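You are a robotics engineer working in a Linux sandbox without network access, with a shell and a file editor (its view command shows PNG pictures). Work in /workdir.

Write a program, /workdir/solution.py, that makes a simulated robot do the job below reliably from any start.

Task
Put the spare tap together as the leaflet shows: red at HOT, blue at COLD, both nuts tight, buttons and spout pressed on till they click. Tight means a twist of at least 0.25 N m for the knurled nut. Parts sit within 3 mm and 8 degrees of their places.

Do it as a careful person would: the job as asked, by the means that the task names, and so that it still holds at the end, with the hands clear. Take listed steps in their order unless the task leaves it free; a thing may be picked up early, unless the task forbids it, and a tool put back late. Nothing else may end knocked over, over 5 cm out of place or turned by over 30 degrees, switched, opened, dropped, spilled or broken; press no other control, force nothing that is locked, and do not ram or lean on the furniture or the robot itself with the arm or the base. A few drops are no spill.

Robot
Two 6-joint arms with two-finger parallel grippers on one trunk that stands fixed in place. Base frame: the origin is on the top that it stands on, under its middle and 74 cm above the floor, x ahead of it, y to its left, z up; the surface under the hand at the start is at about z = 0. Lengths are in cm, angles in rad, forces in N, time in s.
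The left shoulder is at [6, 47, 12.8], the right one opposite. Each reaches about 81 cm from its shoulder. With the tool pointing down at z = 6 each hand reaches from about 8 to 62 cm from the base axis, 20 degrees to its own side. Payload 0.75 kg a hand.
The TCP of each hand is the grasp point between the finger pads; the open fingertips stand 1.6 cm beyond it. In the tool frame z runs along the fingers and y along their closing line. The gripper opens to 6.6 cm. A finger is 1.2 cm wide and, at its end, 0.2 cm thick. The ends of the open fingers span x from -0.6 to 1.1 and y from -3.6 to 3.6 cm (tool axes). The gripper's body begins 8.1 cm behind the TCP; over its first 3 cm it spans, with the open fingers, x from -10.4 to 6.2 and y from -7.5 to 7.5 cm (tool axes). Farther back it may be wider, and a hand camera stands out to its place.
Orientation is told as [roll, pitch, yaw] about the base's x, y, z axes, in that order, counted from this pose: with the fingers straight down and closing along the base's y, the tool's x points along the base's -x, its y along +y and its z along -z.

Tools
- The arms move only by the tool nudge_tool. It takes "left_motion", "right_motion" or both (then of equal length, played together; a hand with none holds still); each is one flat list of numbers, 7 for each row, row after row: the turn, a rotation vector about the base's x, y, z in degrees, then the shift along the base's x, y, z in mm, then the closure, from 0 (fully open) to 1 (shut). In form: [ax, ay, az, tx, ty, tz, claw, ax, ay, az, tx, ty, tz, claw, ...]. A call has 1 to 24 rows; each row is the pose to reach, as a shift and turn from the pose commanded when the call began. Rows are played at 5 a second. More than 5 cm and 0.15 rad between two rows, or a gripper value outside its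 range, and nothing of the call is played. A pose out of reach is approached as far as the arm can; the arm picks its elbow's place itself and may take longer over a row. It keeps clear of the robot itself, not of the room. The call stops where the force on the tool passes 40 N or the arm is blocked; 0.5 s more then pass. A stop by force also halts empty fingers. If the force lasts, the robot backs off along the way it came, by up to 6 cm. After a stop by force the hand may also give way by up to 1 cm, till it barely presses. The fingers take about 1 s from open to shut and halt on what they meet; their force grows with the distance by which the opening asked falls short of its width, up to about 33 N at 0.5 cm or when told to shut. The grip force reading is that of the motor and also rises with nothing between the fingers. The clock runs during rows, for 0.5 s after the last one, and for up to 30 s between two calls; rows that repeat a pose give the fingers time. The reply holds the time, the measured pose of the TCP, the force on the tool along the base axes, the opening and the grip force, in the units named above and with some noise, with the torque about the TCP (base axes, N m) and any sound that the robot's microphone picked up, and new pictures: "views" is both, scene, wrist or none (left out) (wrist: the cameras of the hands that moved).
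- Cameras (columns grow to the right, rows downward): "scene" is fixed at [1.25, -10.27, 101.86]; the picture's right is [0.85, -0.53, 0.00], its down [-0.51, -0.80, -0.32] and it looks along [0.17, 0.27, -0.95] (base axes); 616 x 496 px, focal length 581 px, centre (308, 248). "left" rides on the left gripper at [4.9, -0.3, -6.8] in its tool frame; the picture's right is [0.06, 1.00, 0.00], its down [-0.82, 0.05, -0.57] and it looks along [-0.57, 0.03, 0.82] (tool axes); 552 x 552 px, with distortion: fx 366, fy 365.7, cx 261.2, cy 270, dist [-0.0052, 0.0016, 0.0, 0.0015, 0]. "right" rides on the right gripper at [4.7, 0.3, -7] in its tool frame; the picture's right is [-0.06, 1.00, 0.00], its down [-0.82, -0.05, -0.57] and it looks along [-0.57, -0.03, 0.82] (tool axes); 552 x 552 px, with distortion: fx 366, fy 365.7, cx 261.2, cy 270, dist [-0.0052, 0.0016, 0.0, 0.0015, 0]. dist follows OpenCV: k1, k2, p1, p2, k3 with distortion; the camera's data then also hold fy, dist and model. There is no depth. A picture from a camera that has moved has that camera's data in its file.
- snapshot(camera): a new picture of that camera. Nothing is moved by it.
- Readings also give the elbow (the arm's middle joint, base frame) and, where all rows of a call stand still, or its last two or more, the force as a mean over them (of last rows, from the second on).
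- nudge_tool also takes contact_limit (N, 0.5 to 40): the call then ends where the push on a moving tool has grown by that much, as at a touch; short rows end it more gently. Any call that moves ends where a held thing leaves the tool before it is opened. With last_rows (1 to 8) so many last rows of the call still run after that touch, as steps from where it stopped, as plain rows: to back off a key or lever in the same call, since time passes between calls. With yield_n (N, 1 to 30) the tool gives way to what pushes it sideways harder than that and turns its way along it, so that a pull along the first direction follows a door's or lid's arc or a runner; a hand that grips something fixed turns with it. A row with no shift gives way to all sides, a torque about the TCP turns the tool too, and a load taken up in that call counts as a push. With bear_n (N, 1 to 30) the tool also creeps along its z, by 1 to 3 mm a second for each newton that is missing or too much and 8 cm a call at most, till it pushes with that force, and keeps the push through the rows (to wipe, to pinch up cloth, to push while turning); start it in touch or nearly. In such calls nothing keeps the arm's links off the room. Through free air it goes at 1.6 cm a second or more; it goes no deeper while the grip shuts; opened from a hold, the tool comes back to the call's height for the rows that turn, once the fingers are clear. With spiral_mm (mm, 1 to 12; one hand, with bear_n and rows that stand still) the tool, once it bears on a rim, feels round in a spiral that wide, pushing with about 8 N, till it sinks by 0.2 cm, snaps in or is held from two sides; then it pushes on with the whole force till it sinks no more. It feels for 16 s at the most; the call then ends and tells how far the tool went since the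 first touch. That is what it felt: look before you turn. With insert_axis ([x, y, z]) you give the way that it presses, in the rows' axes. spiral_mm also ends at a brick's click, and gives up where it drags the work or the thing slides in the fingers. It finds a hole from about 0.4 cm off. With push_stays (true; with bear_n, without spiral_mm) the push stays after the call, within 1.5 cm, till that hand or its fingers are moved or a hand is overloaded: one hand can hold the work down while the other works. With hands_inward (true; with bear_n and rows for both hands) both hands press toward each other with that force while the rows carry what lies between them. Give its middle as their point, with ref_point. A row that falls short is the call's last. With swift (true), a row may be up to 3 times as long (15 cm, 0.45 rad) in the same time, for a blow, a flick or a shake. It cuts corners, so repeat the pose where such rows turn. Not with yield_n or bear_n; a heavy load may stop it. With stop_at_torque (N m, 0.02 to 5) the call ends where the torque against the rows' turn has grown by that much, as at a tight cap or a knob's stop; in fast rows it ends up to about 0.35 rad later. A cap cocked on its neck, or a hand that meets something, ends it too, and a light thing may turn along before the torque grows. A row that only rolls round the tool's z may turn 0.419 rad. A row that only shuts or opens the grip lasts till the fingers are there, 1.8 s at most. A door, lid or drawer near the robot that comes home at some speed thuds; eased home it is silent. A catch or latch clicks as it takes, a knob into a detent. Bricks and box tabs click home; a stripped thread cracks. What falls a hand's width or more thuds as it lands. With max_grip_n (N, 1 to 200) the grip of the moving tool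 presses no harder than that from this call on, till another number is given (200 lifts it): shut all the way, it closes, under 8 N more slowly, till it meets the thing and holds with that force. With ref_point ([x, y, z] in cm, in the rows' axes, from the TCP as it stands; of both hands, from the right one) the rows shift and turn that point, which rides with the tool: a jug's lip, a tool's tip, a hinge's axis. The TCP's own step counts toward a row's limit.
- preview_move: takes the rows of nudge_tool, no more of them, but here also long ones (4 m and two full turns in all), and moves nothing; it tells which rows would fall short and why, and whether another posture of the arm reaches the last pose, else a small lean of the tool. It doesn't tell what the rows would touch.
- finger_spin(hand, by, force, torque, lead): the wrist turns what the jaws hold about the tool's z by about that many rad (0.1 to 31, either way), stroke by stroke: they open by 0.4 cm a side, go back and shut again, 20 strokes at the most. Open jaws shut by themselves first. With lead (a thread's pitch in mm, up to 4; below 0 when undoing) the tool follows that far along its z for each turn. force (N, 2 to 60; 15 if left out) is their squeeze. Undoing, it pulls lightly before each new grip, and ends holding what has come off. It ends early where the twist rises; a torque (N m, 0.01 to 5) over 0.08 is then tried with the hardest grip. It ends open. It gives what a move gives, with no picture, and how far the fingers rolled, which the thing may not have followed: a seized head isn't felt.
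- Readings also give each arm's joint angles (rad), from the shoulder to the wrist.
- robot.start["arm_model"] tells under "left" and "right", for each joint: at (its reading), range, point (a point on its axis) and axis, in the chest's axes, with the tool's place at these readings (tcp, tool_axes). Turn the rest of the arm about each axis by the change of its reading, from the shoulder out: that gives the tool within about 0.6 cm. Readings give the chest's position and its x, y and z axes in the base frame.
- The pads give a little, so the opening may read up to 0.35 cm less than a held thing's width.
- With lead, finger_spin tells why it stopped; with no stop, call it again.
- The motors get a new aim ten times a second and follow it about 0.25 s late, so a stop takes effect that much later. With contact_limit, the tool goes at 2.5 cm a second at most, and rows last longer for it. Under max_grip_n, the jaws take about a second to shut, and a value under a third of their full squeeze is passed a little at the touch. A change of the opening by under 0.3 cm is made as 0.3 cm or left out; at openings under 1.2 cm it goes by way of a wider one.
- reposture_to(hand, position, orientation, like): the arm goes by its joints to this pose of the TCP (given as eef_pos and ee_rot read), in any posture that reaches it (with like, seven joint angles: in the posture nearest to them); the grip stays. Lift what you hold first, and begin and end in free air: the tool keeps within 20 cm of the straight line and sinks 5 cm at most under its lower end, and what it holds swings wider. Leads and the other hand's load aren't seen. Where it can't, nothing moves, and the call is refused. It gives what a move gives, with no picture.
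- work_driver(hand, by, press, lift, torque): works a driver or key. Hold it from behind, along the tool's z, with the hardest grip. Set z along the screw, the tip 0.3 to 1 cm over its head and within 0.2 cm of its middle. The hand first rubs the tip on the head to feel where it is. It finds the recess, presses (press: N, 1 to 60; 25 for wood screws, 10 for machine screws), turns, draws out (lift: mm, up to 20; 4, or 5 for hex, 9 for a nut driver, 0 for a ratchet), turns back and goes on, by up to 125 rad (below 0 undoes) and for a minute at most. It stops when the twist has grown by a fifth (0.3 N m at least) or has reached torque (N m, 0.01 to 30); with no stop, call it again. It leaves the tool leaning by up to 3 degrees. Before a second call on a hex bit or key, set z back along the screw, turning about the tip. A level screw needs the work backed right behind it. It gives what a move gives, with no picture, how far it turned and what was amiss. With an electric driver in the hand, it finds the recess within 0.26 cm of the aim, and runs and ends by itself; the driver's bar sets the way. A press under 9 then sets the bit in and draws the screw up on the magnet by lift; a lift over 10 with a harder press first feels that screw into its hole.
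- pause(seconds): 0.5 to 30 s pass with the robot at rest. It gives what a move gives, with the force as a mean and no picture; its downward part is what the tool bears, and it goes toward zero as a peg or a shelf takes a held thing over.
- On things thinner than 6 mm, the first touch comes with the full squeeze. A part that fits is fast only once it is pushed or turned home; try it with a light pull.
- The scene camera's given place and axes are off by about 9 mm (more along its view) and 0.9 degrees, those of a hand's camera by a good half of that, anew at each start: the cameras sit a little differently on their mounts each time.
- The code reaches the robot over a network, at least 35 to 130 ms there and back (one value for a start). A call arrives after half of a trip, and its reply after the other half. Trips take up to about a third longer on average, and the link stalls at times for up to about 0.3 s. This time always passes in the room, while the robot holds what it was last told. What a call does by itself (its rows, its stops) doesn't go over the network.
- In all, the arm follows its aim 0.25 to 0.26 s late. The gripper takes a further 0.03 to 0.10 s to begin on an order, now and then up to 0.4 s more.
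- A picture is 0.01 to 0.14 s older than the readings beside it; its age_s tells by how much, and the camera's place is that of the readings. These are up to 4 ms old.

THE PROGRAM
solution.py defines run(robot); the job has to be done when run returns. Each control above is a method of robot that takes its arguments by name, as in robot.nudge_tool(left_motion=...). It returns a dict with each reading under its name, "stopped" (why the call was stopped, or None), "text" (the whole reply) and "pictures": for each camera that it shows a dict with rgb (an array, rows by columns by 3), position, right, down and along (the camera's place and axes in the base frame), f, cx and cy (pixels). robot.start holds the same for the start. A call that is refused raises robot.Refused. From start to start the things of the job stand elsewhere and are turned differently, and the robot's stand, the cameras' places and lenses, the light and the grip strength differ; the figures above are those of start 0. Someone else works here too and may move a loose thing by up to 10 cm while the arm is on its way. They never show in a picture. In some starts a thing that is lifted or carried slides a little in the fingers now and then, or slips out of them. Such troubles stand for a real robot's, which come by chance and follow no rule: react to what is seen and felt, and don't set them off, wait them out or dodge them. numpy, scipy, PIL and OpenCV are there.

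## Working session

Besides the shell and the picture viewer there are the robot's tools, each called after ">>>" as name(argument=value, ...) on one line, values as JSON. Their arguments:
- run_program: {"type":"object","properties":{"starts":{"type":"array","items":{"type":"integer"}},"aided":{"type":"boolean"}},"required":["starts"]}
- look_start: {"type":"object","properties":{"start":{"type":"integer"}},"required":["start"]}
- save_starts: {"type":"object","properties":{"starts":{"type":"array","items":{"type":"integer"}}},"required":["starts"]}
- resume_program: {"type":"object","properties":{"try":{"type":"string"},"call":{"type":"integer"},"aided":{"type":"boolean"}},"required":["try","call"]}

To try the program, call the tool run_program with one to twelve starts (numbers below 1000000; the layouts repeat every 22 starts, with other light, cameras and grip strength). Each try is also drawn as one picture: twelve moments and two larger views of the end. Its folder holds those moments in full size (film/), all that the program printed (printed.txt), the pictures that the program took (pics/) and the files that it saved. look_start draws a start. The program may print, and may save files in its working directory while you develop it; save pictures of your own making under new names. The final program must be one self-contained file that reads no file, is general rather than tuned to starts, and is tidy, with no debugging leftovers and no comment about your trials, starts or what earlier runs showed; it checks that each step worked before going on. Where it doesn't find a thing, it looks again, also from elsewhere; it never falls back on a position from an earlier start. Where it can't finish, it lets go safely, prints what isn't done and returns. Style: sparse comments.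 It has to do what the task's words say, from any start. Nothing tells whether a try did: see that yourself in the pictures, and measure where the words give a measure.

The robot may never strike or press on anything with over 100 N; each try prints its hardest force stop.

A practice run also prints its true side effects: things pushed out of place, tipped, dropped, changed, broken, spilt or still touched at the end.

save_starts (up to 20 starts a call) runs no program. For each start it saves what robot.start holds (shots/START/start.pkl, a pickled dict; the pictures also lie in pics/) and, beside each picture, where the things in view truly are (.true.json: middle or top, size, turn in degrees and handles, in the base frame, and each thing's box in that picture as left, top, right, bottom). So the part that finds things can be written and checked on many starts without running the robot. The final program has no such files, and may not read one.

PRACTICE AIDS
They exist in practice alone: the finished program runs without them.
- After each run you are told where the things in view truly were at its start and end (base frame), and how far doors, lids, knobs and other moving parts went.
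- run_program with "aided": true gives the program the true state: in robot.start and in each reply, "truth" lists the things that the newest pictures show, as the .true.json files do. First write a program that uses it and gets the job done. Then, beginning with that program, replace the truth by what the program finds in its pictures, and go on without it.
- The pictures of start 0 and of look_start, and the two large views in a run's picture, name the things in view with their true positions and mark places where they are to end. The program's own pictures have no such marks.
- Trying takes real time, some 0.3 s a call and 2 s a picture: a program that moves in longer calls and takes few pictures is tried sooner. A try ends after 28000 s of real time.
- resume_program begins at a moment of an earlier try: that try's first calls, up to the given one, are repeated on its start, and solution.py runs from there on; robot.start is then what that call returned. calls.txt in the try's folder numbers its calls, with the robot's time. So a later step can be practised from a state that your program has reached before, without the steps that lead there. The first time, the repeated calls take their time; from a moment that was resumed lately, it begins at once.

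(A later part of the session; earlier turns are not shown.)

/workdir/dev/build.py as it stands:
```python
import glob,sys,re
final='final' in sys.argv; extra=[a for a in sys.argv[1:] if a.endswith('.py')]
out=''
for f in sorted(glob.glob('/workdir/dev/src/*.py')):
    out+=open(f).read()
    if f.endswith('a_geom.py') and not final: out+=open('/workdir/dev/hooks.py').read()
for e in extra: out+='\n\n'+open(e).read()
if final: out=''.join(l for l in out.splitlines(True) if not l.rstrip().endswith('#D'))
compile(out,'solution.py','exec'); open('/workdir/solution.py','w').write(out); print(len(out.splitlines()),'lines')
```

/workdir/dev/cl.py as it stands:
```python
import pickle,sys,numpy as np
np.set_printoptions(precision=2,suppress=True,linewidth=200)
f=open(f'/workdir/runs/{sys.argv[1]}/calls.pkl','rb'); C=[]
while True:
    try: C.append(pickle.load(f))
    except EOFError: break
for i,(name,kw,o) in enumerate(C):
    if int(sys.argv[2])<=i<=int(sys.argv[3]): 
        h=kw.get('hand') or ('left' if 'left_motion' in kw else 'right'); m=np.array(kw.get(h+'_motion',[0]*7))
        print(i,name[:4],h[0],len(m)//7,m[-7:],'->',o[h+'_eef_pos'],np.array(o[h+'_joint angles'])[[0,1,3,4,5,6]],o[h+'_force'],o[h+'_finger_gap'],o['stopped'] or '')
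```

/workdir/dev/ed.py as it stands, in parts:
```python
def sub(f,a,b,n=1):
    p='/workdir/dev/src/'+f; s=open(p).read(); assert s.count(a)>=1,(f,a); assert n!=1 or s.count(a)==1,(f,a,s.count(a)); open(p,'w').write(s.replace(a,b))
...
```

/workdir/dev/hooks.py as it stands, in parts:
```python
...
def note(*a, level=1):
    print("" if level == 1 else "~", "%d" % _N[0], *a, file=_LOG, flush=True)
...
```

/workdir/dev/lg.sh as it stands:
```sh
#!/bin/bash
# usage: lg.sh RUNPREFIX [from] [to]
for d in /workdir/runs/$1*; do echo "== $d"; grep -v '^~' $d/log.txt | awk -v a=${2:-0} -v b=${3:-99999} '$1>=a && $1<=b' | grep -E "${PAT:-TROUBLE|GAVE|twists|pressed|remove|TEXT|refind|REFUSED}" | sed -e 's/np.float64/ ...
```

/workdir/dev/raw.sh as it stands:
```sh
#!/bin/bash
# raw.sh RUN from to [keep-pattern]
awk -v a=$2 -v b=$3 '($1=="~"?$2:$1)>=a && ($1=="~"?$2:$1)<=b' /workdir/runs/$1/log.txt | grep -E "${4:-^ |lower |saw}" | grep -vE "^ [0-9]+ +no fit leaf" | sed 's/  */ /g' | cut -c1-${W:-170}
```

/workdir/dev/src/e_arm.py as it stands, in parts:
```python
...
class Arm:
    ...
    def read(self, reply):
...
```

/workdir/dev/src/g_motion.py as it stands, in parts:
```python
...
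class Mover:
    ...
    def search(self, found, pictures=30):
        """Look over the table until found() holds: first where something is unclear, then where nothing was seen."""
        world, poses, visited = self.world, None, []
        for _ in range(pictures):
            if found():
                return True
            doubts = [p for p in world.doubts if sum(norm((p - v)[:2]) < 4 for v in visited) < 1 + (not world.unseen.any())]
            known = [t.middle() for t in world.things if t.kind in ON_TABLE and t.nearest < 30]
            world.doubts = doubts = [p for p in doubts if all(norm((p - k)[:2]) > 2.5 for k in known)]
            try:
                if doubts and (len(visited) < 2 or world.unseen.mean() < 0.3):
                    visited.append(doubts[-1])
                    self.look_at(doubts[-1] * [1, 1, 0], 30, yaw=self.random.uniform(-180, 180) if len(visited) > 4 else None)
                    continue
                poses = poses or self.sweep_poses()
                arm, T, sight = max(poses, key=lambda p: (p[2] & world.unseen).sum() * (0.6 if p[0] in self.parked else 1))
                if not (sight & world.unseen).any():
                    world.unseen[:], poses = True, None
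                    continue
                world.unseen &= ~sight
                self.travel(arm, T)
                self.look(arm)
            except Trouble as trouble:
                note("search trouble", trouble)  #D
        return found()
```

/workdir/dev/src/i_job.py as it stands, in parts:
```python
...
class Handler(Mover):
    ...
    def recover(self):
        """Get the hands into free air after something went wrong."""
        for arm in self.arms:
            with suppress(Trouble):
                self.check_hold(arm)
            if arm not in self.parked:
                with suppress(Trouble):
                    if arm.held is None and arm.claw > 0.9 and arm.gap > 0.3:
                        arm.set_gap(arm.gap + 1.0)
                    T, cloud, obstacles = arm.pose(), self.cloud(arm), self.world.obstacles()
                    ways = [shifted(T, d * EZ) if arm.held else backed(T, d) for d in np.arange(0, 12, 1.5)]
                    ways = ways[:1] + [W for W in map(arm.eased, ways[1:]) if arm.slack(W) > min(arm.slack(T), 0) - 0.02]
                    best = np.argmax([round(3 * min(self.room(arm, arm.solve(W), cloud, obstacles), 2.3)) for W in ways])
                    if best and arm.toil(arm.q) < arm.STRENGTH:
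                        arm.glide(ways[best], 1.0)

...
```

```bash
cd /workdir; PAT="plan|TROUBLE|TEXT|pick|held|placed|pressed|refind" dev/lg.sh 025_start75 | grep -v "torque grew" | cut -c1-190; python dev/cl.py 025_start75 12 44 | cut -c1-175
```

```text
== /workdir/runs/025_start75
 650 plan spout [ 45.19 -12.44 2.62] 3 16 cost 38.1 ('right', 90, array([15.13, -7.33, 2.19]), 90, False, [(1.01), (0.72)])
 664 pick spout right [ 0.11 0.19 -2.88 -0.46 0.09 -0.08] [-2.5 -1.9 -2.8]
 667 held True [ 0.13 0.06 2.62 0.43 -0.29 0.25] 4.08 q 0.85
 671 held True [ 0.22 0.05 2.57 0.51 -0.44 0.34] 4.08 q 0.80
 681 plan spout [19.55 -1.48 2.21] 20 16 cost 6.4 ('right', -64, array([24.97, -6.09, 1.17]), 35, False, [(0.79), (0.64)])
 693 pick spout right [-0.37 -0.25 0.55 -0.66 0.54 0.12] [1.1 2.2 0.9]
 697 held True [-0.11 0.05 -1.37 0.71 -0.92 -0.31] 4.08 q 0.95
 699 held True [-0.02 0.03 -1.44 0.79 -0.79 -0.25] 4.08 q 0.93
 709 plan spout [19.59 -1.49 2.6 ] 39 16 cost 0.5 ('left', 0, array([40.24, 9.83, 5.28]), 0, True, [(0.77), (0.84)])
 727 pick spout left [ 0.24 -0.54 0.59 -0.36 0.79 -0.1 ] [-1. 4.5 0. ]
 731 held True [-0.64 0.03 -0.58 -0.33 -0.87 0.12] 4.08 q 0.93
 733 held True [-0.57 0.01 -0.56 -0.27 -0.84 0.1 ] 4.08 q 0.90
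 736 held True [-0.55 0.02 -0.57 -0.36 -0.85 0.09] 4.08 q 0.85
 743 held True [-0.54 0.05 -0.24 -0.56 -3.66 -0.15] 4.08 q 0.84
 746 held True [-0.7 0.03 -0.03 -0.43 -4.09 -0.11] 4.08 q 0.86
 763 held True [-0.82 0.01 0.11 -0.36 -4.22 -0.08] 4.08 q 0.84
 768 placed spout True [-0.61 0.2 3.98 -1.73 -3.21 -0.14]
 783 TEXT nudge_tool ['heard: snap']
 783 pressed spout left -0.18 [ 6.8 -7.7 20.3] 1
12 nudg r 2 [ 0.69 -0.24 -0.23  0.87  2.44  0.04  0.16] -> [49.76, -10.49, 3.79] [0.68 1.   0.59 0.06 1.63 1.61] [-0.2, -0.5, -2.2] 5.56 
13 nudg r 2 [-0.13  0.36 -0.07 -1.21 -0.4  -3.14  0.16] -> [49.76, -10.39, 3.44] [0.68 0.99 0.6  0.06 1.61 1.61] [10.6, 8.7, 0.8] 5.56 
14 nudg r 2 [ 0.28 -0.34  0.43  1.03  0.82  6.5   0.16] -> [49.77, -10.38, 4.0] [0.68 0.99 0.58 0.06 1.63 1.61] [-2.5, -1.9, -2.8] 5.56 
15 nudg r 7 [-0. -0. -0.  0.  0.  0.  1.] -> [49.74, -10.38, 3.98] [0.68 0.99 0.59 0.06 1.62 1.61] [3.2, 2.9, 0.0] 4.08 
16 nudg r 6 [ 0.11 -0.23  0.48 -3.13 -2.75 45.15  1.  ] -> [49.58, -10.56, 7.77] [0.68 0.99 0.46 0.06 1.76 1.61] [-2.3, -2.1, -8.4] 4.08 
17 nudg r 1 [-0.  0. -0.  0.  0.  0.  1.] -> [49.58, -10.55, 7.81] [0.68 0.99 0.46 0.06 1.76 1.61] [-1.7, -1.6, -8.1] 4.08 
18 nudg r 24 [   1.99   -2.61   41.77 -111.26   12.66  105.98    1.  ] -> [39.2, -8.75, 18.99] [0.83 0.61 0.8  0.06 1.78 1.04] [8.5, 9.8, -1.7] 4.08 
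19 nudg r 24 [   3.04  -10.56  179.02 -176.23   27.31  -47.56    1.  ] -> [21.3, -6.18, 14.94] [ 1.2   0.28  1.46  0.03  1.41 -1.74] [3.1, 8.1, -3.0] 4.08 
20 nudg r 13 [ -1.99  -0.37  22.2  -20.86  -3.16 -86.12   1.  ] -> [18.86, -6.88, 8.32] [ 1.25  0.29  1.67  0.03  1.17 -2.09] [-0.6, 1.6, -2.2] 4.08 
21 nudg r 1 [0. 0. 0. 0. 0. 0. 1.] -> [18.85, -6.9, 8.29] [ 1.25  0.29  1.67  0.03  1.17 -2.09] [-0.3, 0.5, -2.5] 4.08 
22 nudg r 4 [ -0.6    0.03  -0.69   0.86   0.66 -36.81   1.  ] -> [18.96, -6.81, 4.66] [ 1.25  0.35  1.71  0.02  1.08 -2.09] [-0.2, 0.6, -3.0] 4.08 
23 nudg r 2 [-0.04  0.22 -0.64  2.93 -0.45 -2.99  1.  ] -> [19.26, -7.01, 4.2] [ 1.24  0.36  1.71  0.03  1.08 -2.08] [-0.5, -1.8, -4.2] 4.08 
24 nudg r 2 [ 0.21 -0.07  0.61 -4.07  2.14  0.01  1.  ] -> [19.09, -6.88, 4.18] [ 1.24  0.36  1.72  0.03  1.07 -2.08] [-0.7, -1.2, -3.7] 4.08 
25 nudg r 2 [-0.18  0.09 -0.13  1.48 -1.6  -3.44  1.  ] -> [19.1, -6.83, 3.92] [ 1.24  0.37  1.72  0.03  1.07 -2.09] [0.2, 1.1, -2.1] 4.08 
26 nudg r 2 [ 0.   -0.01 -0.01  0.03  0.04 -2.5   1.  ] -> [19.1, -6.8, 3.85] [ 1.24  0.37  1.72  0.03  1.06 -2.08] [-0.7, -1.1, 4.8] 4.08 
27 nudg r 1 [ 0.84 -0.35 -0.    0.97  1.81  9.37  1.  ] -> [19.09, -6.8, 3.85] [ 1.24  0.37  1.72  0.03  1.06 -2.08] [-1.7, -4.6, -4.7] 4.08 
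28 nudg r 4 [0.   0.   0.   0.   0.   0.   0.16] -> [19.09, -6.8, 3.85] [ 1.24  0.37  1.72  0.03  1.06 -2.08] [0.1, 0.7, 0.2] 5.56 
29 nudg r 4 [ 1.08 -0.33  0.07  0.58  2.1  24.71  0.16] -> [19.07, -6.75, 5.53] [ 1.24  0.34  1.69  0.03  1.11 -2.08] [0.4, -0.9, -3.0] 5.56 
30 nudg r 4 [ 0.04  0.07  0.2  -0.84 -1.58 45.78  0.16] -> [19.05, -6.69, 10.31] [ 1.25  0.28  1.62  0.03  1.24 -2.09] [0.2, -0.4, -3.4] 5.56 
31 nudg r 1 [0.   0.   0.   0.   0.   0.   0.16] -> [19.05, -6.67, 10.36] [ 1.25  0.28  1.62  0.03  1.24 -2.09] [-0.2, -1.0, -3.8] 5.56 
32 nudg r 24 [ -37.89    4.73 -162.19   44.76    7.55    8.03    0.16] -> [23.66, -5.53, 12.33] [1.02 0.54 1.2  0.34 1.69 0.57] [-3.7, -6.8, -1.7] 5.56 
33 nudg r 3 [ -6.01   1.55 -12.52   4.53  -0.22   2.67   0.16] -> [24.09, -5.66, 12.7] [1.   0.56 1.18 0.37 1.72 0.81] [-5.2, -6.8, -2.3] 5.56 
34 nudg r 1 [-0.   -0.   -0.    0.    0.    0.    0.16] -> [24.1, -5.65, 12.7] [1.   0.56 1.18 0.37 1.72 0.81] [-4.6, -5.1, -2.1] 5.56 
35 nudg r 5 [  1.69  -0.98   0.36 -26.34  -3.42 -32.03   0.16] -> [21.71, -6.08, 8.36] [1.03 0.53 1.36 0.38 1.55 0.78] [3.9, 6.0, -0.2] 5.56 
36 nudg r 1 [ 0.   -0.    0.    0.    0.    0.    0.16] -> [21.7, -6.09, 8.36] [1.03 0.53 1.36 0.38 1.55 0.78] [3.5, 6.9, -0.8] 5.56 
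37 nudg r 2 [-0.04 -0.09 -0.14 -1.47 -0.28 -3.95  0.16] -> [21.52, -5.99, 8.1] [1.04 0.53 1.37 0.38 1.54 0.78] [4.7, 5.4, -0.3] 5.56 
38 nudg r 2 [-0.59 -0.47 -0.3   1.38 -1.48 -1.03  0.16] -> [21.54, -6.1, 8.04] [1.04 0.53 1.38 0.37 1.54 0.78] [3.0, 5.7, -0.5] 5.56 
39 nudg r 7 [ -1.84   1.39  -0.02 -15.86  -3.92 -46.36   0.16] -> [20.04, -6.66, 4.67] [1.06 0.54 1.48 0.38 1.43 0.77] [1.9, 1.7, 2.6] 5.56 
40 nudg r 2 [ 0.4  -0.42 -0.43 -0.28  2.76 -0.72  0.16] -> [20.0, -6.43, 4.49] [1.06 0.55 1.48 0.39 1.42 0.77] [0.1, -1.0, 1.6] 5.56 
41 nudg r 2 [ 0.23  0.79 -0.04  2.34 -1.9   1.22  0.16] -> [20.11, -6.43, 4.55] [1.06 0.55 1.48 0.4  1.42 0.76] [-1.1, -1.0, 1.5] 5.56 
42 nudg r 2 [-0.07  0.2  -0.37 -0.68  0.38  0.34  0.16] -> [20.07, -6.43, 4.53] [1.06 0.55 1.48 0.4  1.42 0.76] [0.6, 1.6, 1.1] 5.56 
43 nudg r 2 [ 0.    0.14 -0.08 -0.43  0.13  0.22  0.16] -> [20.02, -6.42, 4.55] [1.06 0.55 1.48 0.4  1.42 0.76] [1.1, 2.2, 0.9] 5.56 
44 nudg r 7 [0. 0. 0. 0. 0. 0. 1.] -> [19.95, -6.46, 4.46] [1.06 0.55 1.49 0.41 1.42 0.76] [0.3, 0.4, 2.3] 4.08 
```

```bash
cd /workdir; cat dev/t27.py; for r in runs/01[6-9]_* runs/02[0-2]_*; do n=$(grep -c "slipped out" $r/log.txt); if [ $n -gt 0 ]; then echo "$r: $(grep -E 'slipped out|GAVE' $r/log.txt | cut -c1-80 | tr '\n' ';')"; fi; done; ls -d runs/01[6-9]_* runs/02[0-2]_* | wc -l
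```

```text
import pickle,sys,numpy as np,glob,os,re
def calls(r):
    f=open(f'{r}/calls.pkl','rb'); out=[]
    while True:
        try: out.append(pickle.load(f))
        except EOFError: return out
n=0
for run in sorted(glob.glob('/workdir/runs/0*_start*')):
    if os.path.basename(run)[:3] < sys.argv[1] or not os.path.exists(run+'/log.txt'): continue
    L=open(run+'/log.txt').read().splitlines(); C=None; last=None; picks=0; ev=[]; plan=''
    for l in L:
        m=re.match(r' (\d+) pick (\D+?) (left|right) ',l)
        if m: last=(int(m[1]),m[2],m[3]); picks+=1
        if re.match(r' \d+ plan ',l): plan=l.split('cost')[1][:24]
        if l[0]==' ' and ('left the tool' in l or 'slipped out' in l or 'thud' in l):
            C=C or calls(run); i=int(l.split()[0])
            if last and i<len(C): ev.append('%d %s dt %.1f z %.0f [%s] %s'%(i,last[1],C[i][2]['t']-C[last[0]+1][2]['t'],C[i][2][last[2]+'_eef_pos'][2],plan,'thud' if 'thud' in l else 'left' if 'left the' in l else 'slipped'))
    n+=1
    if ev: print(os.path.basename(run),picks,'; '.join(ev))
print(n,'runs')
runs/017_start52:  274 TROUBLE the nut slipped out; 801 GAVE UP the nut was not found;
runs/017_start55:  679 TROUBLE the flange slipped out; 1101 GAVE UP the flange was not found;
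runs/021_start83:  818 TROUBLE the spout slipped out; 856 GAVE UP the arm was stopped;
62
```

```bash
cd /workdir; cat dev/mock.py
```

```text
# crude stand-in for the robot, only to catch logic errors before a real try
import sys,os,json,pickle,runpy,time
lay=int(sys.argv[1]); d=f'/tmp/mock{lay}'; os.system(f'rm -rf {d}'); os.makedirs(d); os.chdir(d)
S=runpy.run_path('/workdir/solution.py'); globals().update({k:v for k,v in S.items() if not k.startswith('__')})
L=json.load(open('/workdir/dev/layouts.json'))[str(lay)]; rng=np.random.default_rng(lay)
KN={'red cartridge':RED_CARTRIDGE,'blue cartridge':BLUE_CARTRIDGE,'valve cover':COVER,'square handle':HANDLE,'knurled nut':NUT,'red button':RED_BUTTON,'blue button':BLUE_BUTTON,'spout flange':FLANGE,'tap spout':SPOUT,'cartridge stand':CARTRIDGE_STAND,'spout stand':SPOUT_STAND,'leaflet':LEAFLET}
B=[]; dk=(35,-10)
for t in L:
    k=KN[t['name']]; x,y,z=t['centre']
    if k is CARTRIDGE_STAND: dk=(x+13.5,y-7)
    if k is SPOUT:
        R=turn(EZ,t['yaw']+90)@(turn(EX,-90 if t['yaw']>0 else 90) if t['tilt']>45 else turn(EY,-t['tilt'])); T=pose((x,y,z))@R@pose(-k.model.centre)
    else: T=standing(x,y,t['yaw']+(90 if k is LEAFLET else 0))
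    B.append([k,T])
B.append([DECK,standing(*dk)])
COL={BRASS:(170,140,70),WHITE:(200,195,185),RED:(170,50,50),BLUE:(40,80,160),WOOD:(165,120,85),DARK:(45,43,40),HOLE:(60,50,30)}
class R:
    class Refused(Exception): pass
    def __init__(s):
        s.st=pickle.load(open(f'/workdir/shots/{lay}/start.pkl','rb')); s.A={}
        for h in('left','right'):
            c=Chain(s.st,h); T=pose(s.st[h+'_eef_pos'],Rotation.from_euler('xyz',s.st[h+'_ee_rot']).as_matrix()@DOWN); p=s.st['pictures'][h]
            s.A[h]=dict(c=c,q=c.joints(T),cmd=T,gap=6.6,off=rng.normal(0,[.01,.015,.015,.03,.03,.03]),M=inv(T)@View(p,(0,0)).told,held=None,F=0,dM=pose(rng.normal(0,.25,3)),snd='',turns=0)
        s.start=s.st
    def true(s,a): return a['c'].tool(a['q']+a['off'])
    def reply(s,stopped=None,**extra):
        o=dict(stopped=stopped,text='t: 0',pictures={},**extra)
        for h,a in s.A.items():
            T=a['c'].tool(a['q']); o[h+'_eef_pos']=list(T[:3,3].round(2)); o[h+'_ee_rot']=list(Rotation.from_matrix(T[:3,:3]@DOWN).as_euler('xyz').round(3)); o[h+'_finger_gap']=a['gap']; o[h+'_force']=[0,0,a['F']]; o[h+'_moment']=[0,0,0.4*(a['turns']>17)]; o[h+'_joint angles']=[0]*7; o[h+'_finger_force']=0
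            o['text']+=a['snd']; a['snd']=''
        return o
    def floor(s,b):
        k,T=b; p=T[:3,3]-[*dk,0]
        if abs(p[0])<1 and min(abs(p[1]-y) for y in(-10,0,10))<1 and k in S.get('LEVEL',{}): return S['LEVEL'][k]-T[2,3]
        return -apply(T,k.model.corners)[:,2].min()
    def drive(s,a,T,claw):
        aim=a['c'].joints(T); assert (aim>a['c'].low-.02).all() and (aim<a['c'].high+.02).all(),aim
        hi=np.array([4,40,13,4,6,7])*1e-3; lo=np.array([-4,0,0,-5,-8,-6])*1e-3; q=np.clip(a['q'],aim+lo,aim+hi); a['turns']=(a['turns']+max(q[5]-a['q'][5],0)*bool(a['held'] and a['held'][0][0] is NUT)) if s.true(a)[2,3]<9 else 0; a['q']=q+(q!=a['q'])*rng.normal(0,.0007,6); a['cmd']=T; a['F']=0
        if a['held']:
            b,rel=a['held']; b[1]=s.true(a)@rel; up=s.floor(b)
            if up>0: a['q']=a['c'].joints(shifted(a['c'].tool(a['q']),up*EZ)); b[1]=s.true(a)@rel; a['F']=up*12; a['snd']='\nheard: snap'*(b[0] in(SPOUT,*BUTTONS))
        if claw is None: return
        want=6.6*(1-claw)
        if a['held'] and want>a['gap']: b=a['held'][0]; b[1]=shifted(b[1],s.floor(b)*EZ); a['held']=None
        if not a['held']:
            W=s.true(a); line=apply(W,PINCH+np.linspace(-a['gap']/2,a['gap']/2,67)[:,None]*EY)
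            for b in sorted(B,key=lambda b:-b[0].size):
                ins=b[0].model.clearance(apply(inv(b[1]),line))<0
                if b[0].loose and ins.any() and np.ptp(np.flatnonzero(ins))*a['gap']/66>want: a['gap']=np.ptp(np.flatnonzero(ins))*a['gap']/66; a['held']=(b,inv(W)@b[1]); break
            else: a['gap']=want
    def nudge_tool(s,left_motion=None,right_motion=None,**kw):
        for h,m in(('left',left_motion),('right',right_motion)):
            if m:
                a=s.A[h]; C=P=a['cmd']; m=np.reshape(m,(-1,7)); assert len(m)<=24
                for r in m:
                    T=pose(C[:3,3]+r[3:6]/10,rot(rad(r[:3]))@C[:3,:3]); assert distance(T,P)<5 and angle(T,P)<8.59,(distance(T,P),angle(T,P)); P=T; s.drive(a,T,r[6])
        return s.snapshot('left' if left_motion else 'right') if kw.get('views')=='wrist' else s.reply()
    def reposture_to(s,hand,position,orientation,like=None):
        s.drive(s.A[hand],pose(position,Rotation.from_euler('xyz',orientation).as_matrix()@DOWN),None); return s.reply()
    def pause(s,seconds): return s.reply()
    def finger_spin(s,hand,**kw): return s.reply('the twist rose',strokes=3)
    def snapshot(s,camera):
        a=s.A[camera]; p=dict(s.st['pictures'][camera]); told=a['c'].tool(a['q'])@a['M']
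        p.update(position=told[:3,3],right=told[:3,0],down=told[:3,1],along=told[:3,2]); v=View(p,(0,0)); base=inv(s.true(a)@a['dM']@a['M'])
        im=np.zeros((1104,1104,3),'uint8'); im[:]=(85,102,115); items=[]
        for k,T in B:
            for pc in k.model.pieces:
                m=Model(); m.pieces=[pc]; items.append((apply(T,pc[5])[:,2].max()-30*(k is LEAFLET),m,base@T))
            m=Model(); m.holes=k.model.holes; items.append((apply(T,k.model.corners)[:,2].max()+.001,m,base@T))
        items.append((99,finger_model(a['gap']),base@s.true(a)))
        for z,m,T in sorted(items,key=lambda i:i[0]):
            for poly,mat in v.outlines(m,T):
                if not m.holes or T[2,3]>3: cv2.fillConvexPoly(im,np.round((poly*2+.5-.5*unit(poly-poly.mean(0)))*8).astype('i4'),tuple(float(c*(.85+.15*(z%1))) for c in COL[mat]),shift=3)
                if m.pieces and mat in (BRASS,RED,BLUE) and T[2,3]<18 and (inv(T)[2,3]>12 or inv(T)[2,3]>m.pieces[0][5][:,2].max()) and np.ptp(m.pieces[0][5][:,2])<4:
                    pts=m.pieces[0][5]; zs=np.unique(pts[:,2].round(3))
                    for zz,sh in ([(zs[-2],1.15)] if len(zs)==3 and len(pts)==36 and np.ptp(pts[:,0])>2 else [])+[(zs[-1],.7)]:
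                        P=apply(T,pts[np.abs(pts[:,2]-zz)<.002])
                        if P[:,2].min()>1 and len(P)>2: cv2.fillConvexPoly(im,np.round((cv2.convexHull(v.project(P).astype('f4'))[:,0]*2+.5)*8).astype('i4'),tuple(float(c*sh) for c in COL[mat]),shift=3)
        p['rgb']=cv2.resize(im,(552,552),interpolation=cv2.INTER_AREA); o=s.reply(); o['pictures']={camera:p}; return o
t=time.time(); S['run'](R()); print('mock',lay,'%.0f s'%(time.time()-t))
```

```bash
cd /workdir; python dev/t27.py 012; cat runs/017_start52/printed.txt | tail -5;  cat runs/017_start55/printed.txt | tail -5; ls runs/017_start52
```

```text
014_start4 4 301 nut dt 68.2 z 8 [ 0.5 ('left', 0, array([] left
015_start15 11 279 nut dt 2.5 z 5 [ 0.5 ('right', 0, array(] left; 279 nut dt 2.5 z 5 [ 0.5 ('right', 0, array(] slipped; 296 nut dt 3.1 z 5 [ 0.5 ('right', 0, array(] left; 296 nut dt 3.1 z 5 [ 0.5 ('right', 0, array(] slipped
015_start9 9 288 nut dt 159.5 z 10 [ 2.0 ('right', -8, array] left
017_start52 4 274 nut dt 52.1 z 8 [ 0.2 ('right', 0, array(] slipped
017_start55 15 679 flange dt 37.4 z 6 [ 5.7 ('right', -16, arra] slipped; 695 flange dt 70.3 z 27 [ 5.7 ('right', -16, arra] thud; 713 flange dt 3.0 z 4 [ 1.6 ('right', 0, array(] left; 740 flange dt 18.5 z 13 [ 1.6 ('right', 0, array(] left
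017_start56 12 677 spout dt 93.9 z 18 [ 1.3 ('right', -52, arra] left
020_start53 15 308 nut dt 134.2 z 10 [ 2.2 ('left', 8, array([] left
020_start66 13 243 nut dt 180.0 z 7 [ 0.3 ('left', 0, array([] left
020_start68 3 194 nut dt 132.0 z 9 [ 3.5 ('right', 16, array] left; 262 nut dt 251.4 z 9 [ 3.5 ('right', 16, array] left; 312 nut dt 338.6 z 8 [ 3.5 ('right', 16, array] left
020_start75 4 326 nut dt 128.3 z 10 [ 2.0 ('left', -8, array(] left; 359 nut dt 190.7 z 9 [ 2.0 ('left', -8, array(] left; 384 nut dt 233.8 z 9 [ 2.0 ('left', -8, array(] left; 399 nut dt 261.3 z 8 [ 2.0 ('left', -8, array(] left; 416 nut dt 288.3 z 8 [ 2.0 ('left', -8, array(] left; 432 nut dt 316.2 z 7 [ 2.0 ('left', -8, array(] left; 448 nut dt 342.4 z 9 [ 2.0 ('left', -8, array(] left; 465 nut dt 369.5 z 6 [ 2.0 ('left', -8, array(] left
020_start76 16 344 nut dt 169.5 z 7 [ 0.2 ('right', 0, array(] left; 748 spout dt 12.0 z 22 [ 3.3 ('right', -52, arra] left
021_start78 4 141 nut dt 5.6 z 12 [ 0.2 ('left', 0, array([] left
021_start80 13 667 spout dt 20.0 z 34 [ 2.5 ('right', -52, arra] thud
021_start82 17 262 nut dt 3.0 z 5 [ 0.5 ('right', 0, array(] left
021_start83 19 747 spout dt 9.1 z 20 [ 1.4 ('right', -52, arra] left; 765 spout dt 6.9 z 8 [ 8.0 ('right', -90, arra] left; 816 spout dt 3.4 z 7 [ 1.7 ('left', -60, array] left; 818 spout dt 9.6 z 21 [ 1.7 ('left', -60, array] slipped; 863 spout dt 49.1 z 14 [ 1.7 ('left', -60, array] left
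022_start83 16 432 cover dt 5.3 z 12 [ 0.3 ('right', 0, array(] left
74 runs
Stopped because the nut was not found. Not done: nut at COLD, cover at HOT, cover at COLD, handle at HOT, handle at COLD, red button at HOT, blue button at COLD, flange, spout
Stopped because the flange was not found. Not done: flange, spout
an
calls.pkl
calls.txt
ck
film
film.png
log.txt
pics
printed.txt
solution.py
states.pkl
```

```bash
cd /workdir; python dev/build.py final; grep -n "note(\|open(\|#D" solution.py | head; python -m pyflakes solution.py 2>&1 | head -3
```

```text
209:_LOG = open("log.txt", "w"); _ST = open("states.pkl", "wb"); _N = [0, 0]
210:def note(*a, level=1):
225:        self.f = open("calls.pkl", "wb"); self.dump("start", {}, robot.start)
233:            except self.Refused as e: note("REFUSED", name, e); raise
236:            if extra and name != "snapshot": note("TEXT", name, extra)
263:    with open("ck/%d.pkl" % _N[0], "wb") as f:
267:    note("CHECKPOINT", tag)
270:    with open(open("/workdir/dev/CK").read().strip(), "rb") as f:
1025:        before = self.q  #D
1031:        note(self.hand, "adjust", miss * tolerance * [10, 10, 10, 57, 57, 57], "want", best_step * 1e3, "got", (self.q - before) * 1e3, "lag", (self.q - self.aim) * 1e3, self.force, level=2)  #D
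python3.13: No module named pyflakesTraceback (most recent call last):
  File "/workdir/dev/build.py", line 9, in <module>
    compile(out,'solution.py','exec'); open('/workdir/solution.py','w').write(out); print(len(out.splitlines()),'lines')
    ~~~~~~~^^^^^^^^^^^^^^^^^^^^^^^^^^
  File "solution.py", line 1492
    reach = (point - a.chain.shoulder)[:2]
IndentationError: expected an indented block after 'except' statement on line 1491
```

>>> run_program(starts=[96,97])

```text
start 96: the program ran to its end; ended at 1191 s after 771 calls; force stops 0; side effects: none; picture: runs/026_start96/film.png
truly, at the start (base frame, cm): red cartridge middle [45.1, 10.6, 3.2], turned -73.0 degrees; valve cover middle [13.4, -4.2, 1.7], turned -146.0 degrees; square handle middle [12.1, 17.6, 1.1], turned -137.0 degrees; blue cartridge middle [41.2, -0.4, 3.2], turned 17.0 degrees; valve cover middle [36.7, 22.4, 1.7], turned 89.0 degrees; square handle middle [29.6, 24.2, 1.1], turned -171.0 degrees; spout flange middle [21.6, -15.9, 0.7], turned -11.0 degrees; knurled nut middle [15.2, -27.0, 0.8], turned 35.0 degrees; red button middle [18.6, 7.9, 0.6], turned -139.0 degrees; knurled nut middle [24.1, -28.6, 0.8], turned -147.0 degrees; blue button middle [28.7, 9.3, 0.6], turned 144.0 degrees; tap spout middle [38.7, -41.0, 3.1], turned -168.0 degrees; cartridge stand middle [21.5, -3.0, 0.7], turned -90.0 degrees; leaflet middle [58.5, -3.4, 13.3], turned -91.0 degrees; spout stand middle [46.0, -42.5, 1.7], turned -103.0 degrees
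truly, at the end (base frame, cm): red cartridge middle [35.0, 0.0, 7.6], turned 91.0 degrees; valve cover middle [35.0, 0.0, 5.7], turned 90.0 degrees; square handle middle [35.0, -20.0, 8.8], turned -90.0 degrees; valve cover middle [35.1, -20.0, 5.7], turned 90.0 degrees; square handle middle [35.0, 0.0, 8.8], turned 90.0 degrees; spout flange middle [35.0, -9.9, 4.7], turned 0.0 degrees; red button middle [35.0, 0.0, 10.6], turned 17.0 degrees; blue button middle [35.0, -20.0, 10.6], turned 86.0 degrees; tap spout middle [30.0, -10.0, 10.8], turned -90.0 degrees; spout stand middle [46.0, -42.5, 1.7], turned -103.0 degrees

start 97: the program ran to its end; ended at 1328 s after 850 calls; force stops 1, the hardest at 48 N; side effects: none; picture: runs/026_start97/film.png
truly, at the start (base frame, cm): red cartridge middle [29.7, -12.3, 3.2], turned 94.0 degrees; valve cover middle [28.4, 27.4, 1.7], turned -113.0 degrees; square handle middle [20.2, 32.5, 1.1], turned 73.0 degrees; blue cartridge middle [51.7, 6.8, 3.2], turned -104.0 degrees; valve cover middle [48.5, 49.4, 1.7], turned 22.0 degrees; square handle middle [33.8, 44.7, 1.1], turned 10.0 degrees; spout flange middle [26.5, -23.4, 0.7], turned -17.0 degrees; knurled nut middle [11.4, 11.2, 0.8], turned -60.0 degrees; red button middle [32.9, 18.8, 0.6], turned -94.0 degrees; knurled nut middle [17.6, -4.4, 0.8], turned 52.0 degrees; blue button middle [20.0, 26.9, 0.6], turned -112.0 degrees; tap spout middle [45.0, -12.3, 2.6], turned 20.0 degrees; spout stand middle [42.7, -17.0, 1.7], turned -90.0 degrees; cartridge stand middle [26.5, 17.0, 0.7], turned -90.0 degrees; leaflet middle [65.4, 21.2, 13.3], turned -91.0 degrees
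truly, at the end (base frame, cm): valve cover middle [40.1, 19.9, 5.7], turned 0.0 degrees; square handle middle [40.0, 20.0, 8.8], turned 90.0 degrees; valve cover middle [40.1, 0.1, 5.7], turned 90.0 degrees; square handle middle [40.0, 0.0, 8.8], turned 90.0 degrees; spout flange middle [39.9, 10.0, 4.7], turned 90.0 degrees; red button middle [40.0, 20.1, 10.6], turned -118.0 degrees; blue button middle [40.0, 0.0, 10.6], turned 89.0 degrees; tap spout middle [35.0, 10.0, 10.8], turned -90.0 degrees; cartridge stand middle [26.5, 17.0, 0.7], turned -90.0 degrees
```

```bash
cd /workdir; python - <<'E'
exec(open('/workdir/dev/ed.py').read())
sub('g_motion.py','''            try:
                if doubts and''','''            with suppress(Trouble):
                if doubts and''')
sub('g_motion.py','''            except Trouble as trouble:
                note("search trouble", trouble)  #D
''','')
E
python dev/build.py final; python dev/build.py; PAT="TROUBLE|TEXT|plan spout|twists" dev/lg.sh 026_ | grep -v "torque grew" | cut -c1-200
```

```text
2072 lines
2176 lines
== /workdir/runs/026_start96
 227 twists [0.0, 0.09, 0.22, 0.24, 0.26, 0.31, 0.37, 0.37, 0.41, 0.47] 3.89
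 332 twists [0.0, 0.05, 0.26, 0.29, 0.37, 0.36, 0.34, 0.43, 0.42] 3.89
 607 TEXT nudge_tool ['heard: snap']
 646 TEXT nudge_tool ['heard: snap']
 701 plan spout [ 38.58 -41.39 3.03] 15 20 cost 2.0 ('right', 45, array([ 35.06, -10.39, 5.26]), 0, True, [(0.51), (0.64)])
 768 TEXT nudge_tool ['heard: snap']
== /workdir/runs/026_start97
 54 TROUBLE the fingers did not get round the red cartridge
 70 TROUBLE the fingers did not get round the red cartridge
 270 twists [0.0, 0.13, 0.15, 0.15, 0.2, 0.26, 0.22, 0.31, 0.33, 0.33, 0.37, 0.4, 0.44, 0.54] 3.89
 355 TEXT nudge_tool ['stopped in row 21 (right hand): the force on the tool passed its limit at 48 N ; ']
 355 TROUBLE the arm was stopped
 385 twists [0.0, 0.06, 0.18, 0.22, 0.25, 0.29, 0.31, 0.33, 0.38, 0.42, 0.47] 3.89
 624 TEXT nudge_tool ['heard: snap']
 661 TEXT nudge_tool ['heard: snap']
 728 plan spout [ 45.22 -12.36 2.6 ] 3 16 cost 38.7 ('right', 90, array([15.13, -7.33, 2.19]), 90, False, [(1.01), (0.72)])
 757 plan spout [19.4 -1.43 2.19] 20 16 cost 6.4 ('right', -64, array([24.97, -6.09, 1.17]), 35, False, [(0.79), (0.64)])
 788 plan spout [19.58 -1.35 2.59] 39 16 cost 0.5 ('left', 0, array([40.25, 9.9 , 5.27]), 0, True, [(0.77), (0.84)])
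 847 TEXT nudge_tool ['heard: snap']
```

```bash
cd /workdir; W=190 dev/raw.sh 026_start97 43 86 "plan|pick|adjust|TROUBLE" ; python dev/cl.py 026_start97 338 362 | cut -c1-170; dev/raw.sh 026_start97 330 360 "^ "
```

```text
~ 43 left adjust [ 0.87 -1.47 -7.43 0.61 0.35 -0.35] want [ 0. 19.93 -13.47 0. 0. 4.39] got [-0.86 10.76 -2.04 -0.23 -3.18 2.13] lag [-0.14 2.64 11.94 3.93 -1.09 -8.17] [-0.5 3.1 0.7]
~ 44 left adjust [ 1.21 -0.84 -1.58 0.32 0.24 -0.2 ] want [ 0. 7.6 -8.16 3.45 0. 1.13] got [ 0.09 2.19 6.82 1.12 -7.49 5.53] lag [-0.04 0.67 21.21 -5.28 -8.58 -3.34] [0. 0.2 1.2]
~ 45 left adjust [ 0.92 -0.96 1.83 0.21 0.35 0.06] want [ 0. 9.02 -22.84 2.26 14.32 -4.49] got [ -0.12 13.33 -23.25 9.43 13.55 -8.16] lag [-0.17 7.01 14.59 2.81 0.03 -3.83] [0. 0.9 1.3]
~ 46 left adjust [-1.17 -0.67 2.88 -0.19 0.63 -0.31] want [ 0. 0. -8.73 -6.64 8.07 2.87] got [-0.55 3.78 -9.2 -3.54 4.77 3.66] lag [-0.72 10.79 14.28 8.26 -2.96 -5.76] [-1.7 5.1 -0.6]
~ 47 left adjust [-0.42 0.35 2.17 -0.07 0.52 -0.06] want [ 0. 0. -7.28 -1.34 9.51 -1.96] got [-0.57 -5.13 0.47 -7.44 1.51 -1.19] lag [-1.29 5.66 22.22 1.52 -9.64 -1.23] [-5.2 10.7 -2.6]
~ 49 left adjust [-1.94 0.59 -4.47 0.44 0.35 -0.12] want [ 0. 0. 14.17 -7.67 -7.78 3.95] got [ 0.85 9.07 -0.86 -9.49 -0.71 11.1 ] lag [-0.47 16.61 -8.5 1.9 11.4 1.42] [-1.4 3.3 1. ]
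~ 50 left adjust [-0.48 0.74 0.77 0.26 -0.14 0.42] want [ 0. 0. -3.41 0. 7.76 -6.24] got [-0.2 1.81 -4.02 -2.83 12.5 -6.32] lag [-0.68 18.41 8.14 -0.93 -1.06 1.59] [-5. 10.6 -1.5]
~ 51 left adjust [ 0.99 -0.65 1.14 -0.2 -0.63 0.16] want [ 0. 0. -3.97 3.35 0. -1.02] got [ 0.38 -1.65 3.89 -0.66 -4.19 2.71] lag [-0.3 16.77 16.26 -5.95 -5.25 5.36] [ 2.9 -6. 2.1]
~ 52 left adjust [ 0.79 -0.53 1.22 -0.09 -0.58 0.26] want [ 0. 0. -3.71 2.65 0. -2.55] got [ -0.3 2.61 -13.35 2.85 7.3 -4.18] lag [-0.59 19.38 4.02 -4.15 2.05 2.24] [-4.6 8.6 -1.3]
~ 53 left adjust [ 0.04 0.28 -1.4 0.03 -0.42 0.1 ] want [0. 2.15 0. 0.92 0. 0. ] got [ 0.05 5.16 0.72 7.67 0.56 -5.14] lag [-0.55 9.79 4.74 2.52 2.61 -2.91] [-0.6 2.4 0.6]
~ 54 left adjust [-1.12 -1.02 2.36 -0.48 -0.25 -0.18] want [ 0. 0. -6.9 -6.73 4.52 5.23] got [ 0.41 1.67 -2.48 -8.61 8.07 4.5 ] lag [-0.14 11.46 12.08 2.08 0.6 -1.26] [-5.9 11. -0.6]
 54 pick red cartridge left [-2.16 0.56 2.2 -0.75 -0.71 -0.13] [-5.9 11. -0.6]
 54 TROUBLE the fingers did not get round the red cartridge
 55 plan red cartridge [ 29.99 -12.38 3.13] 32 28 cost 3.7 ('left', -16, array([40.25, 19.94, 4.5 ]), 0, True, False)
~ 61 left adjust [ 1.03 -0.14 1.72 -0.02 0.07 0.17] want [ 0. 0. -3.17 4.03 0. -4.05] got [ 0.4 1.11 2.15 -1.16 -0.55 0.97] lag [ 0.48 5.62 15.17 -5.58 -1.07 5.94] [-3. 8. -1.]
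~ 62 left adjust [ 1.15 -0.47 3.12 -0.14 -0.04 0.2 ] want [ 0. 0. -9.5 4.1 4.38 -4.68] got [-0.26 1.24 -0.63 7.83 -4.03 -6.54] lag [ 0.22 6.85 21.91 0.24 -12.78 2.08] [ 0.8 -0.8 2.3]
~ 63 left adjust [-0.54 -0.27 3.61 -0.13 0.34 -0.19] want [ 0. 0. -11.33 -2.92 10.21 0. ] got [ -0.33 8.98 -29.84 -4.26 25.05 -1.42] lag [-0.11 15.83 -0.15 1.22 5.42 0.66] [-5.7 12. -2. ]
~ 65 left adjust [-0.59 -2.82 2.44 -0.54 -0.04 0.02] want [ 0. 0. -5.73 -8.09 -5.78 0. ] got [ -1.36 6.84 -16.19 -4.51 -3.97 -1.44] lag [ 2.2 12.66 6.14 5.34 5.78 -0.53] [-4.8 12.6 -1.1]
~ 66 left adjust [-0.3 0.95 0.83 0.25 0.01 0.01] want [ 0. 0. -3.54 0. 8.09 0. ] got [ 0.2 -3.52 11.94 -6.43 -2.28 2.54] lag [ 2.41 9.14 22.07 -1.09 -12.95 2.01] [-1.4 3.8 -0.1]
~ 67 left adjust [ 1.4 0.02 2.54 0.08 -0.43 0.13] want [ 0. 0. -8.4 6.43 5.4 -2.42] got [ -0.36 3.28 -13.9 0.86 9.19 -1.66] lag [ 2.05 12.42 10.69 -5.82 -5.38 3.59] [ 1.5 -3.5 1.6]
~ 68 left adjust [ 1.29 0.52 0.24 0.14 -0.38 0.11] want [ 0. 0. 0. 6.63 0. -1.37] got [-0.14 3.35 -6.08 10.69 5.59 0.28] lag [ 1.9 15.77 4.62 0.46 0.22 4.94] [-2.5 5.6 -0.5]
~ 69 left adjust [-0.53 -0.58 0.74 -0.26 0.12 0.14] want [ 0. 0. -1.87 -3.41 0. -2.4 ] got [ -0.41 0.43 -14.55 1.12 5.98 -2.09] lag [ 1.5 16.2 0.08 7.76 6.2 4.59] [-5.1 10.4 -1. ]
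~ 70 left adjust [-1.07 0.8 -3.76 0.14 0.33 0.07] want [ 0. 0. 11.61 -3.29 -5.06 -1.02] got [ -0.1 -0.31 33.37 -3.01 -18.5 -6.72] lag [ 1.4 15.88 21.76 6.22 -10.78 -1.24] [ 2.8 -6.8 0.7]
 70 pick red cartridge left [ 3.05 -0.41 6.15 0.12 0.56 -0.43] [ 2.8 -6.8 0.7]
 70 TROUBLE the fingers did not get round the red cartridge
 71 plan red cartridge [ 29.99 -12.4 3.14] 32 28 cost 5.6 ('right', 0, array([25.5, 0. , 0. ]), 0, False, False)
~ 77 right adjust [-3.48 2.45 -1.99 0. -0.28 0.45] want [10.18 3.86 0. 0. -1.35 2.09] got [ 5.12 5.42 0.79 1.04 -5.94 8.47] lag [-3.99 4.04 -0.04 1.84 2.95 1.89] [0. 1.1 1.7]
~ 78 right adjust [-1.92 0.52 0.52 -0.01 -0.34 0.66] want [ 6.83 0. 0. -5.04 2.76 -2.76] got [ 5.2 1.72 2.07 0.14 -2.14 -5.97] lag [-3.6 5.76 2.03 5.18 -6.75 4.96] [-0.2 0.2 1.7]
~ 80 right adjust [-0.26 -0.02 -2.94 0.21 0.07 -0.41] want [ 0. 0. 10.81 1.33 -16.89 5.96] got [ -0.37 1.57 17.81 1.7 -22.46 3.11] lag [-1.18 7.67 6.15 -0.98 -2.58 -4.39] [0.9 2.3 2. ]
~ 81 right adjust [ 0.8 1.19 2.47 0.01 0.1 -0.18] want [ 0. 0. -9.35 0. 8.76 3.28] got [ -0.03 -0.17 -12.52 -0.25 12.68 0.52] lag [-1.21 7.5 13.5 -1.23 -2.66 -5.82] [-2.4 -3.4 -1.1]
~ 82 right adjust [-0.21 -0.18 -0.93 0.02 0.11 -0.15] want [0. 2.28 0. 0. 0. 2.77] got [ 0.08 0.49 -1.16 -0.01 0.66 0.11] lag [-1.13 3.18 12.35 -1.24 -2. -7.38] [-2. -2. 0.8]
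~ 83 right adjust [-0.31 -0.38 -1.03 0.02 0.11 -0.15] want [0. 2.46 0. 0. 1.21 2.54] got [ 0.28 0.43 -0.66 0.89 0.72 3.88] lag [-0.85 1.89 11.69 -0.35 -4.73 -4.97] [-1.7 -2.5 0. ]
~ 84 right adjust [-0.08 -0.58 -1.03 0.02 0.05 0.08] want [ 0. 2.43 0. -1.38 1.37 0. ] got [-0.51 -0.07 2.63 -5.42 -1.29 -0.02] lag [-1.35 0.24 14.31 -0.76 -7.19 -4.99] [-2.5 -2.6 -0.6]
~ 85 right adjust [-0.75 0.64 -0.38 0.23 0.24 -0.03] want [ 0. 0. 0. 5.2 0. -1.98] got [ 0.59 2.17 -1.5 1.19 2.77 0.09] lag [-0.77 2.4 12.81 -6.95 -4.42 4.96] [-1.6 -3.4 0.3]
 85 pick red cartridge right [ 0.52 -0.17 0.15 0.06 0.36 -0.03] [-1.6 -3.4 0.3]
338 nudg r 2 [ 0.05  0.02 -0.11 -0.07  0.13  1.05  0.18] -> [39.91, -0.29, 7.27] [ 0.93  0.9   0.66  0.04  1.55 -2.75] [-7.3, -9.6, -1.6] 5.39 
339 nudg r 2 [-0.07 -0.54  0.46  1.72 -0.32  1.25  0.18] -> [40.01, -0.31, 7.27] [ 0.93  0.9   0.66  0.04  1.55 -2.76] [-3.7, -5.4, -1.4] 5.39 
340 nudg r 7 [0. 0. 0. 0. 0. 0. 1.] -> [40.04, -0.29, 7.26] [ 0.93  0.9   0.66  0.04  1.55 -2.76] [-7.5, -8.4, -0.3] 3.94 
341 nudg r 1 [-0.54  0.42 -0.18 -2.65 -1.22 -9.33  1.  ] -> [40.03, -0.3, 7.24] [ 0.93  0.88  0.69  0.04  1.53 -2.76] [5.6, 7.0, 14.3] 3.94 
342 nudg r 23 [  -1.34    8.5  -160.2     0.      0.      0.      1.  ] -> [40.01, -0.31, 7.04] [0.93 0.89 0.68 0.04 1.54 0.04] [6.6, 8.0, 12.3] 3.94 
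343 nudg r 23 [  -1.34    8.5  -160.2     0.      0.      0.      1.  ] -> [40.02, -0.31, 6.86] [0.93 0.89 0.68 0.04 1.53 2.84] [3.1, 2.6, 8.0] 3.94 
344 nudg r 4 [-0.   -0.    0.    0.    0.    0.    0.18] -> [39.97, -0.36, 6.65] [0.93 0.89 0.7  0.04 1.52 2.84] [-4.2, -6.0, -1.7] 5.42 
345 nudg r 24 [ -1.1  -13.28 171.21   0.34   0.89  24.85   0.18] -> [39.82, -0.45, 6.9] [ 0.93  0.87  0.73  0.04  1.51 -0.14] [-0.6, -1.0, -3.2] 5.42 
346 nudg r 21 [ -3.81 -15.55 148.27  -0.33   0.17   4.8    0.18] -> [39.86, -0.39, 7.22] [ 0.93  0.86  0.73  0.04  1.5  -2.75] [6.8, 9.6, 0.7] 5.42 
347 nudg r 2 [ 0.56 -1.02 -0.    3.54  1.93  0.35  0.18] -> [40.12, -0.21, 7.29] [ 0.93  0.86  0.73  0.03  1.48 -2.75] [3.0, 1.9, -1.5] 5.42 
348 nudg r 2 [-0.45  0.75 -0.44 -2.42 -1.61 -0.28  0.18] -> [40.01, -0.19, 7.23] [ 0.93  0.86  0.74  0.04  1.48 -2.75] [7.3, 9.7, 0.3] 5.42 
349 nudg r 2 [-0.37 -0.24  0.39  0.68 -1.22 -0.11  0.18] -> [39.99, -0.34, 7.28] [ 0.93  0.86  0.74  0.04  1.49 -2.75] [4.8, 6.7, -1.2] 5.42 
350 nudg r 7 [0. 0. 0. 0. 0. 0. 1.] -> [40.0, -0.35, 7.3] [ 0.93  0.86  0.74  0.04  1.49 -2.75] [3.8, 5.8, -0.9] 3.89 
351 nudg r 2 [ -1.94   1.74  -0.31  -2.3   -0.94 -29.17   1.  ] -> [39.99, -0.35, 7.29] [ 0.93  0.86  0.73  0.03  1.49 -2.75] [-7.3, -10.2, 4.8] 3.89 
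352 nudg r 23 [   1.33   11.21 -160.03    0.      0.      0.      1.  ] -> [40.0, -0.33, 7.03] [0.93 0.86 0.74 0.03 1.48 0.04] [2.0, 2.5, 4.8] 3.89 
353 nudg r 23 [   1.33   11.21 -160.03    0.      0.      0.      1.  ] -> [39.99, -0.33, 6.78] [0.93 0.86 0.75 0.03 1.48 2.85] [-2.5, -3.4, 0.1] 3.89 
354 nudg r 4 [-0.   -0.    0.    0.    0.    0.    0.18] -> [39.96, -0.35, 6.58] [0.93 0.86 0.76 0.03 1.47 2.85] [-0.9, -0.1, 0.0] 5.39 
355 nudg r 24 [ -1.11 -12.   171.29   1.28  -0.23  -0.78   0.18] -> [36.64, 0.12, 6.07] [0.97 0.86 0.77 0.08 1.53 0.59] [2.6, 3.8, 1.7] 5.39 stopped in row 21 (right hand
356 nudg r 19 [ 2.81 -2.08  0.37  4.79 -1.46 95.05  0.18] -> [37.13, 0.24, 16.27] [0.96 0.86 0.42 0.08 1.8  0.6 ] [-5.4, -8.3, -2.9] 5.39 
357 repo r 1 [0 0 0 0 0 0 0] -> [37.17, 0.26, 16.89] [0.96 0.88 0.38 0.08 1.83 0.6 ] [-1.0, -1.4, -2.0] 5.39 
358 nudg r 24 [ -0.7  -17.35 166.29  26.98  -6.48 -62.88   0.18] -> [39.66, -0.54, 12.61] [ 0.93  0.91  0.45  0.04  1.74 -2.37] [-1.9, -1.9, 0.1] 5.39 
359 nudg r 4 [-0.25 -1.53 21.81  2.98 -1.25 -5.19  0.18] -> [39.89, -0.67, 12.06] [ 0.93  0.91  0.47  0.04  1.73 -2.76] [-1.3, -1.9, 1.3] 5.39 
360 nudg r 1 [-0.   -0.    0.    0.    0.    0.    0.18] -> [39.9, -0.67, 12.05] [ 0.93  0.91  0.47  0.04  1.73 -2.76] [-1.6, -1.7, 0.1] 5.39 
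361 nudg r 6 [  2.56  -1.5   -0.41   1.99   4.44 -23.19   0.18] -> [40.11, -0.54, 7.65] [ 0.92  0.87  0.71  0.04  1.52 -2.76] [0.1, -0.5, -2.7] 5.39 
362 nudg r 2 [ 0.48  0.44 -0.03 -1.39  1.85 -4.9   0.18] -> [39.99, -0.37, 7.48] [ 0.92  0.86  0.72  0.05  1.51 -2.76] [7.2, 8.7, 1.7] 5.39 
 340 nut grip 3.94 [ -0.04 -10.03 7.1 ]
 342 turned 0.04 0.06 [-0.06 -9.99 6.89] [ 6.6 8. 12.3] 3.94
 343 turned 2.84 0.05 [ -0.03 -10.05 6.71] [3.1 2.6 8. ] 3.94
 350 nut grip 3.89 [ -0.07 -10.08 7.15]
 352 turned 0.05 0.06 [ -0.06 -10.01 6.89] [2. 2.5 4.8] 3.89
 353 turned 2.85 0.06 [ -0.06 -10.06 6.63] [-2.5 -3.4 0.1] 3.89
 355 TEXT nudge_tool ['stopped in row 21 (right hand): the force on the tool passed its limit at 48 N (the readings are from after the stop); the commanded pose is now th
 355 TROUBLE the arm was stopped
```

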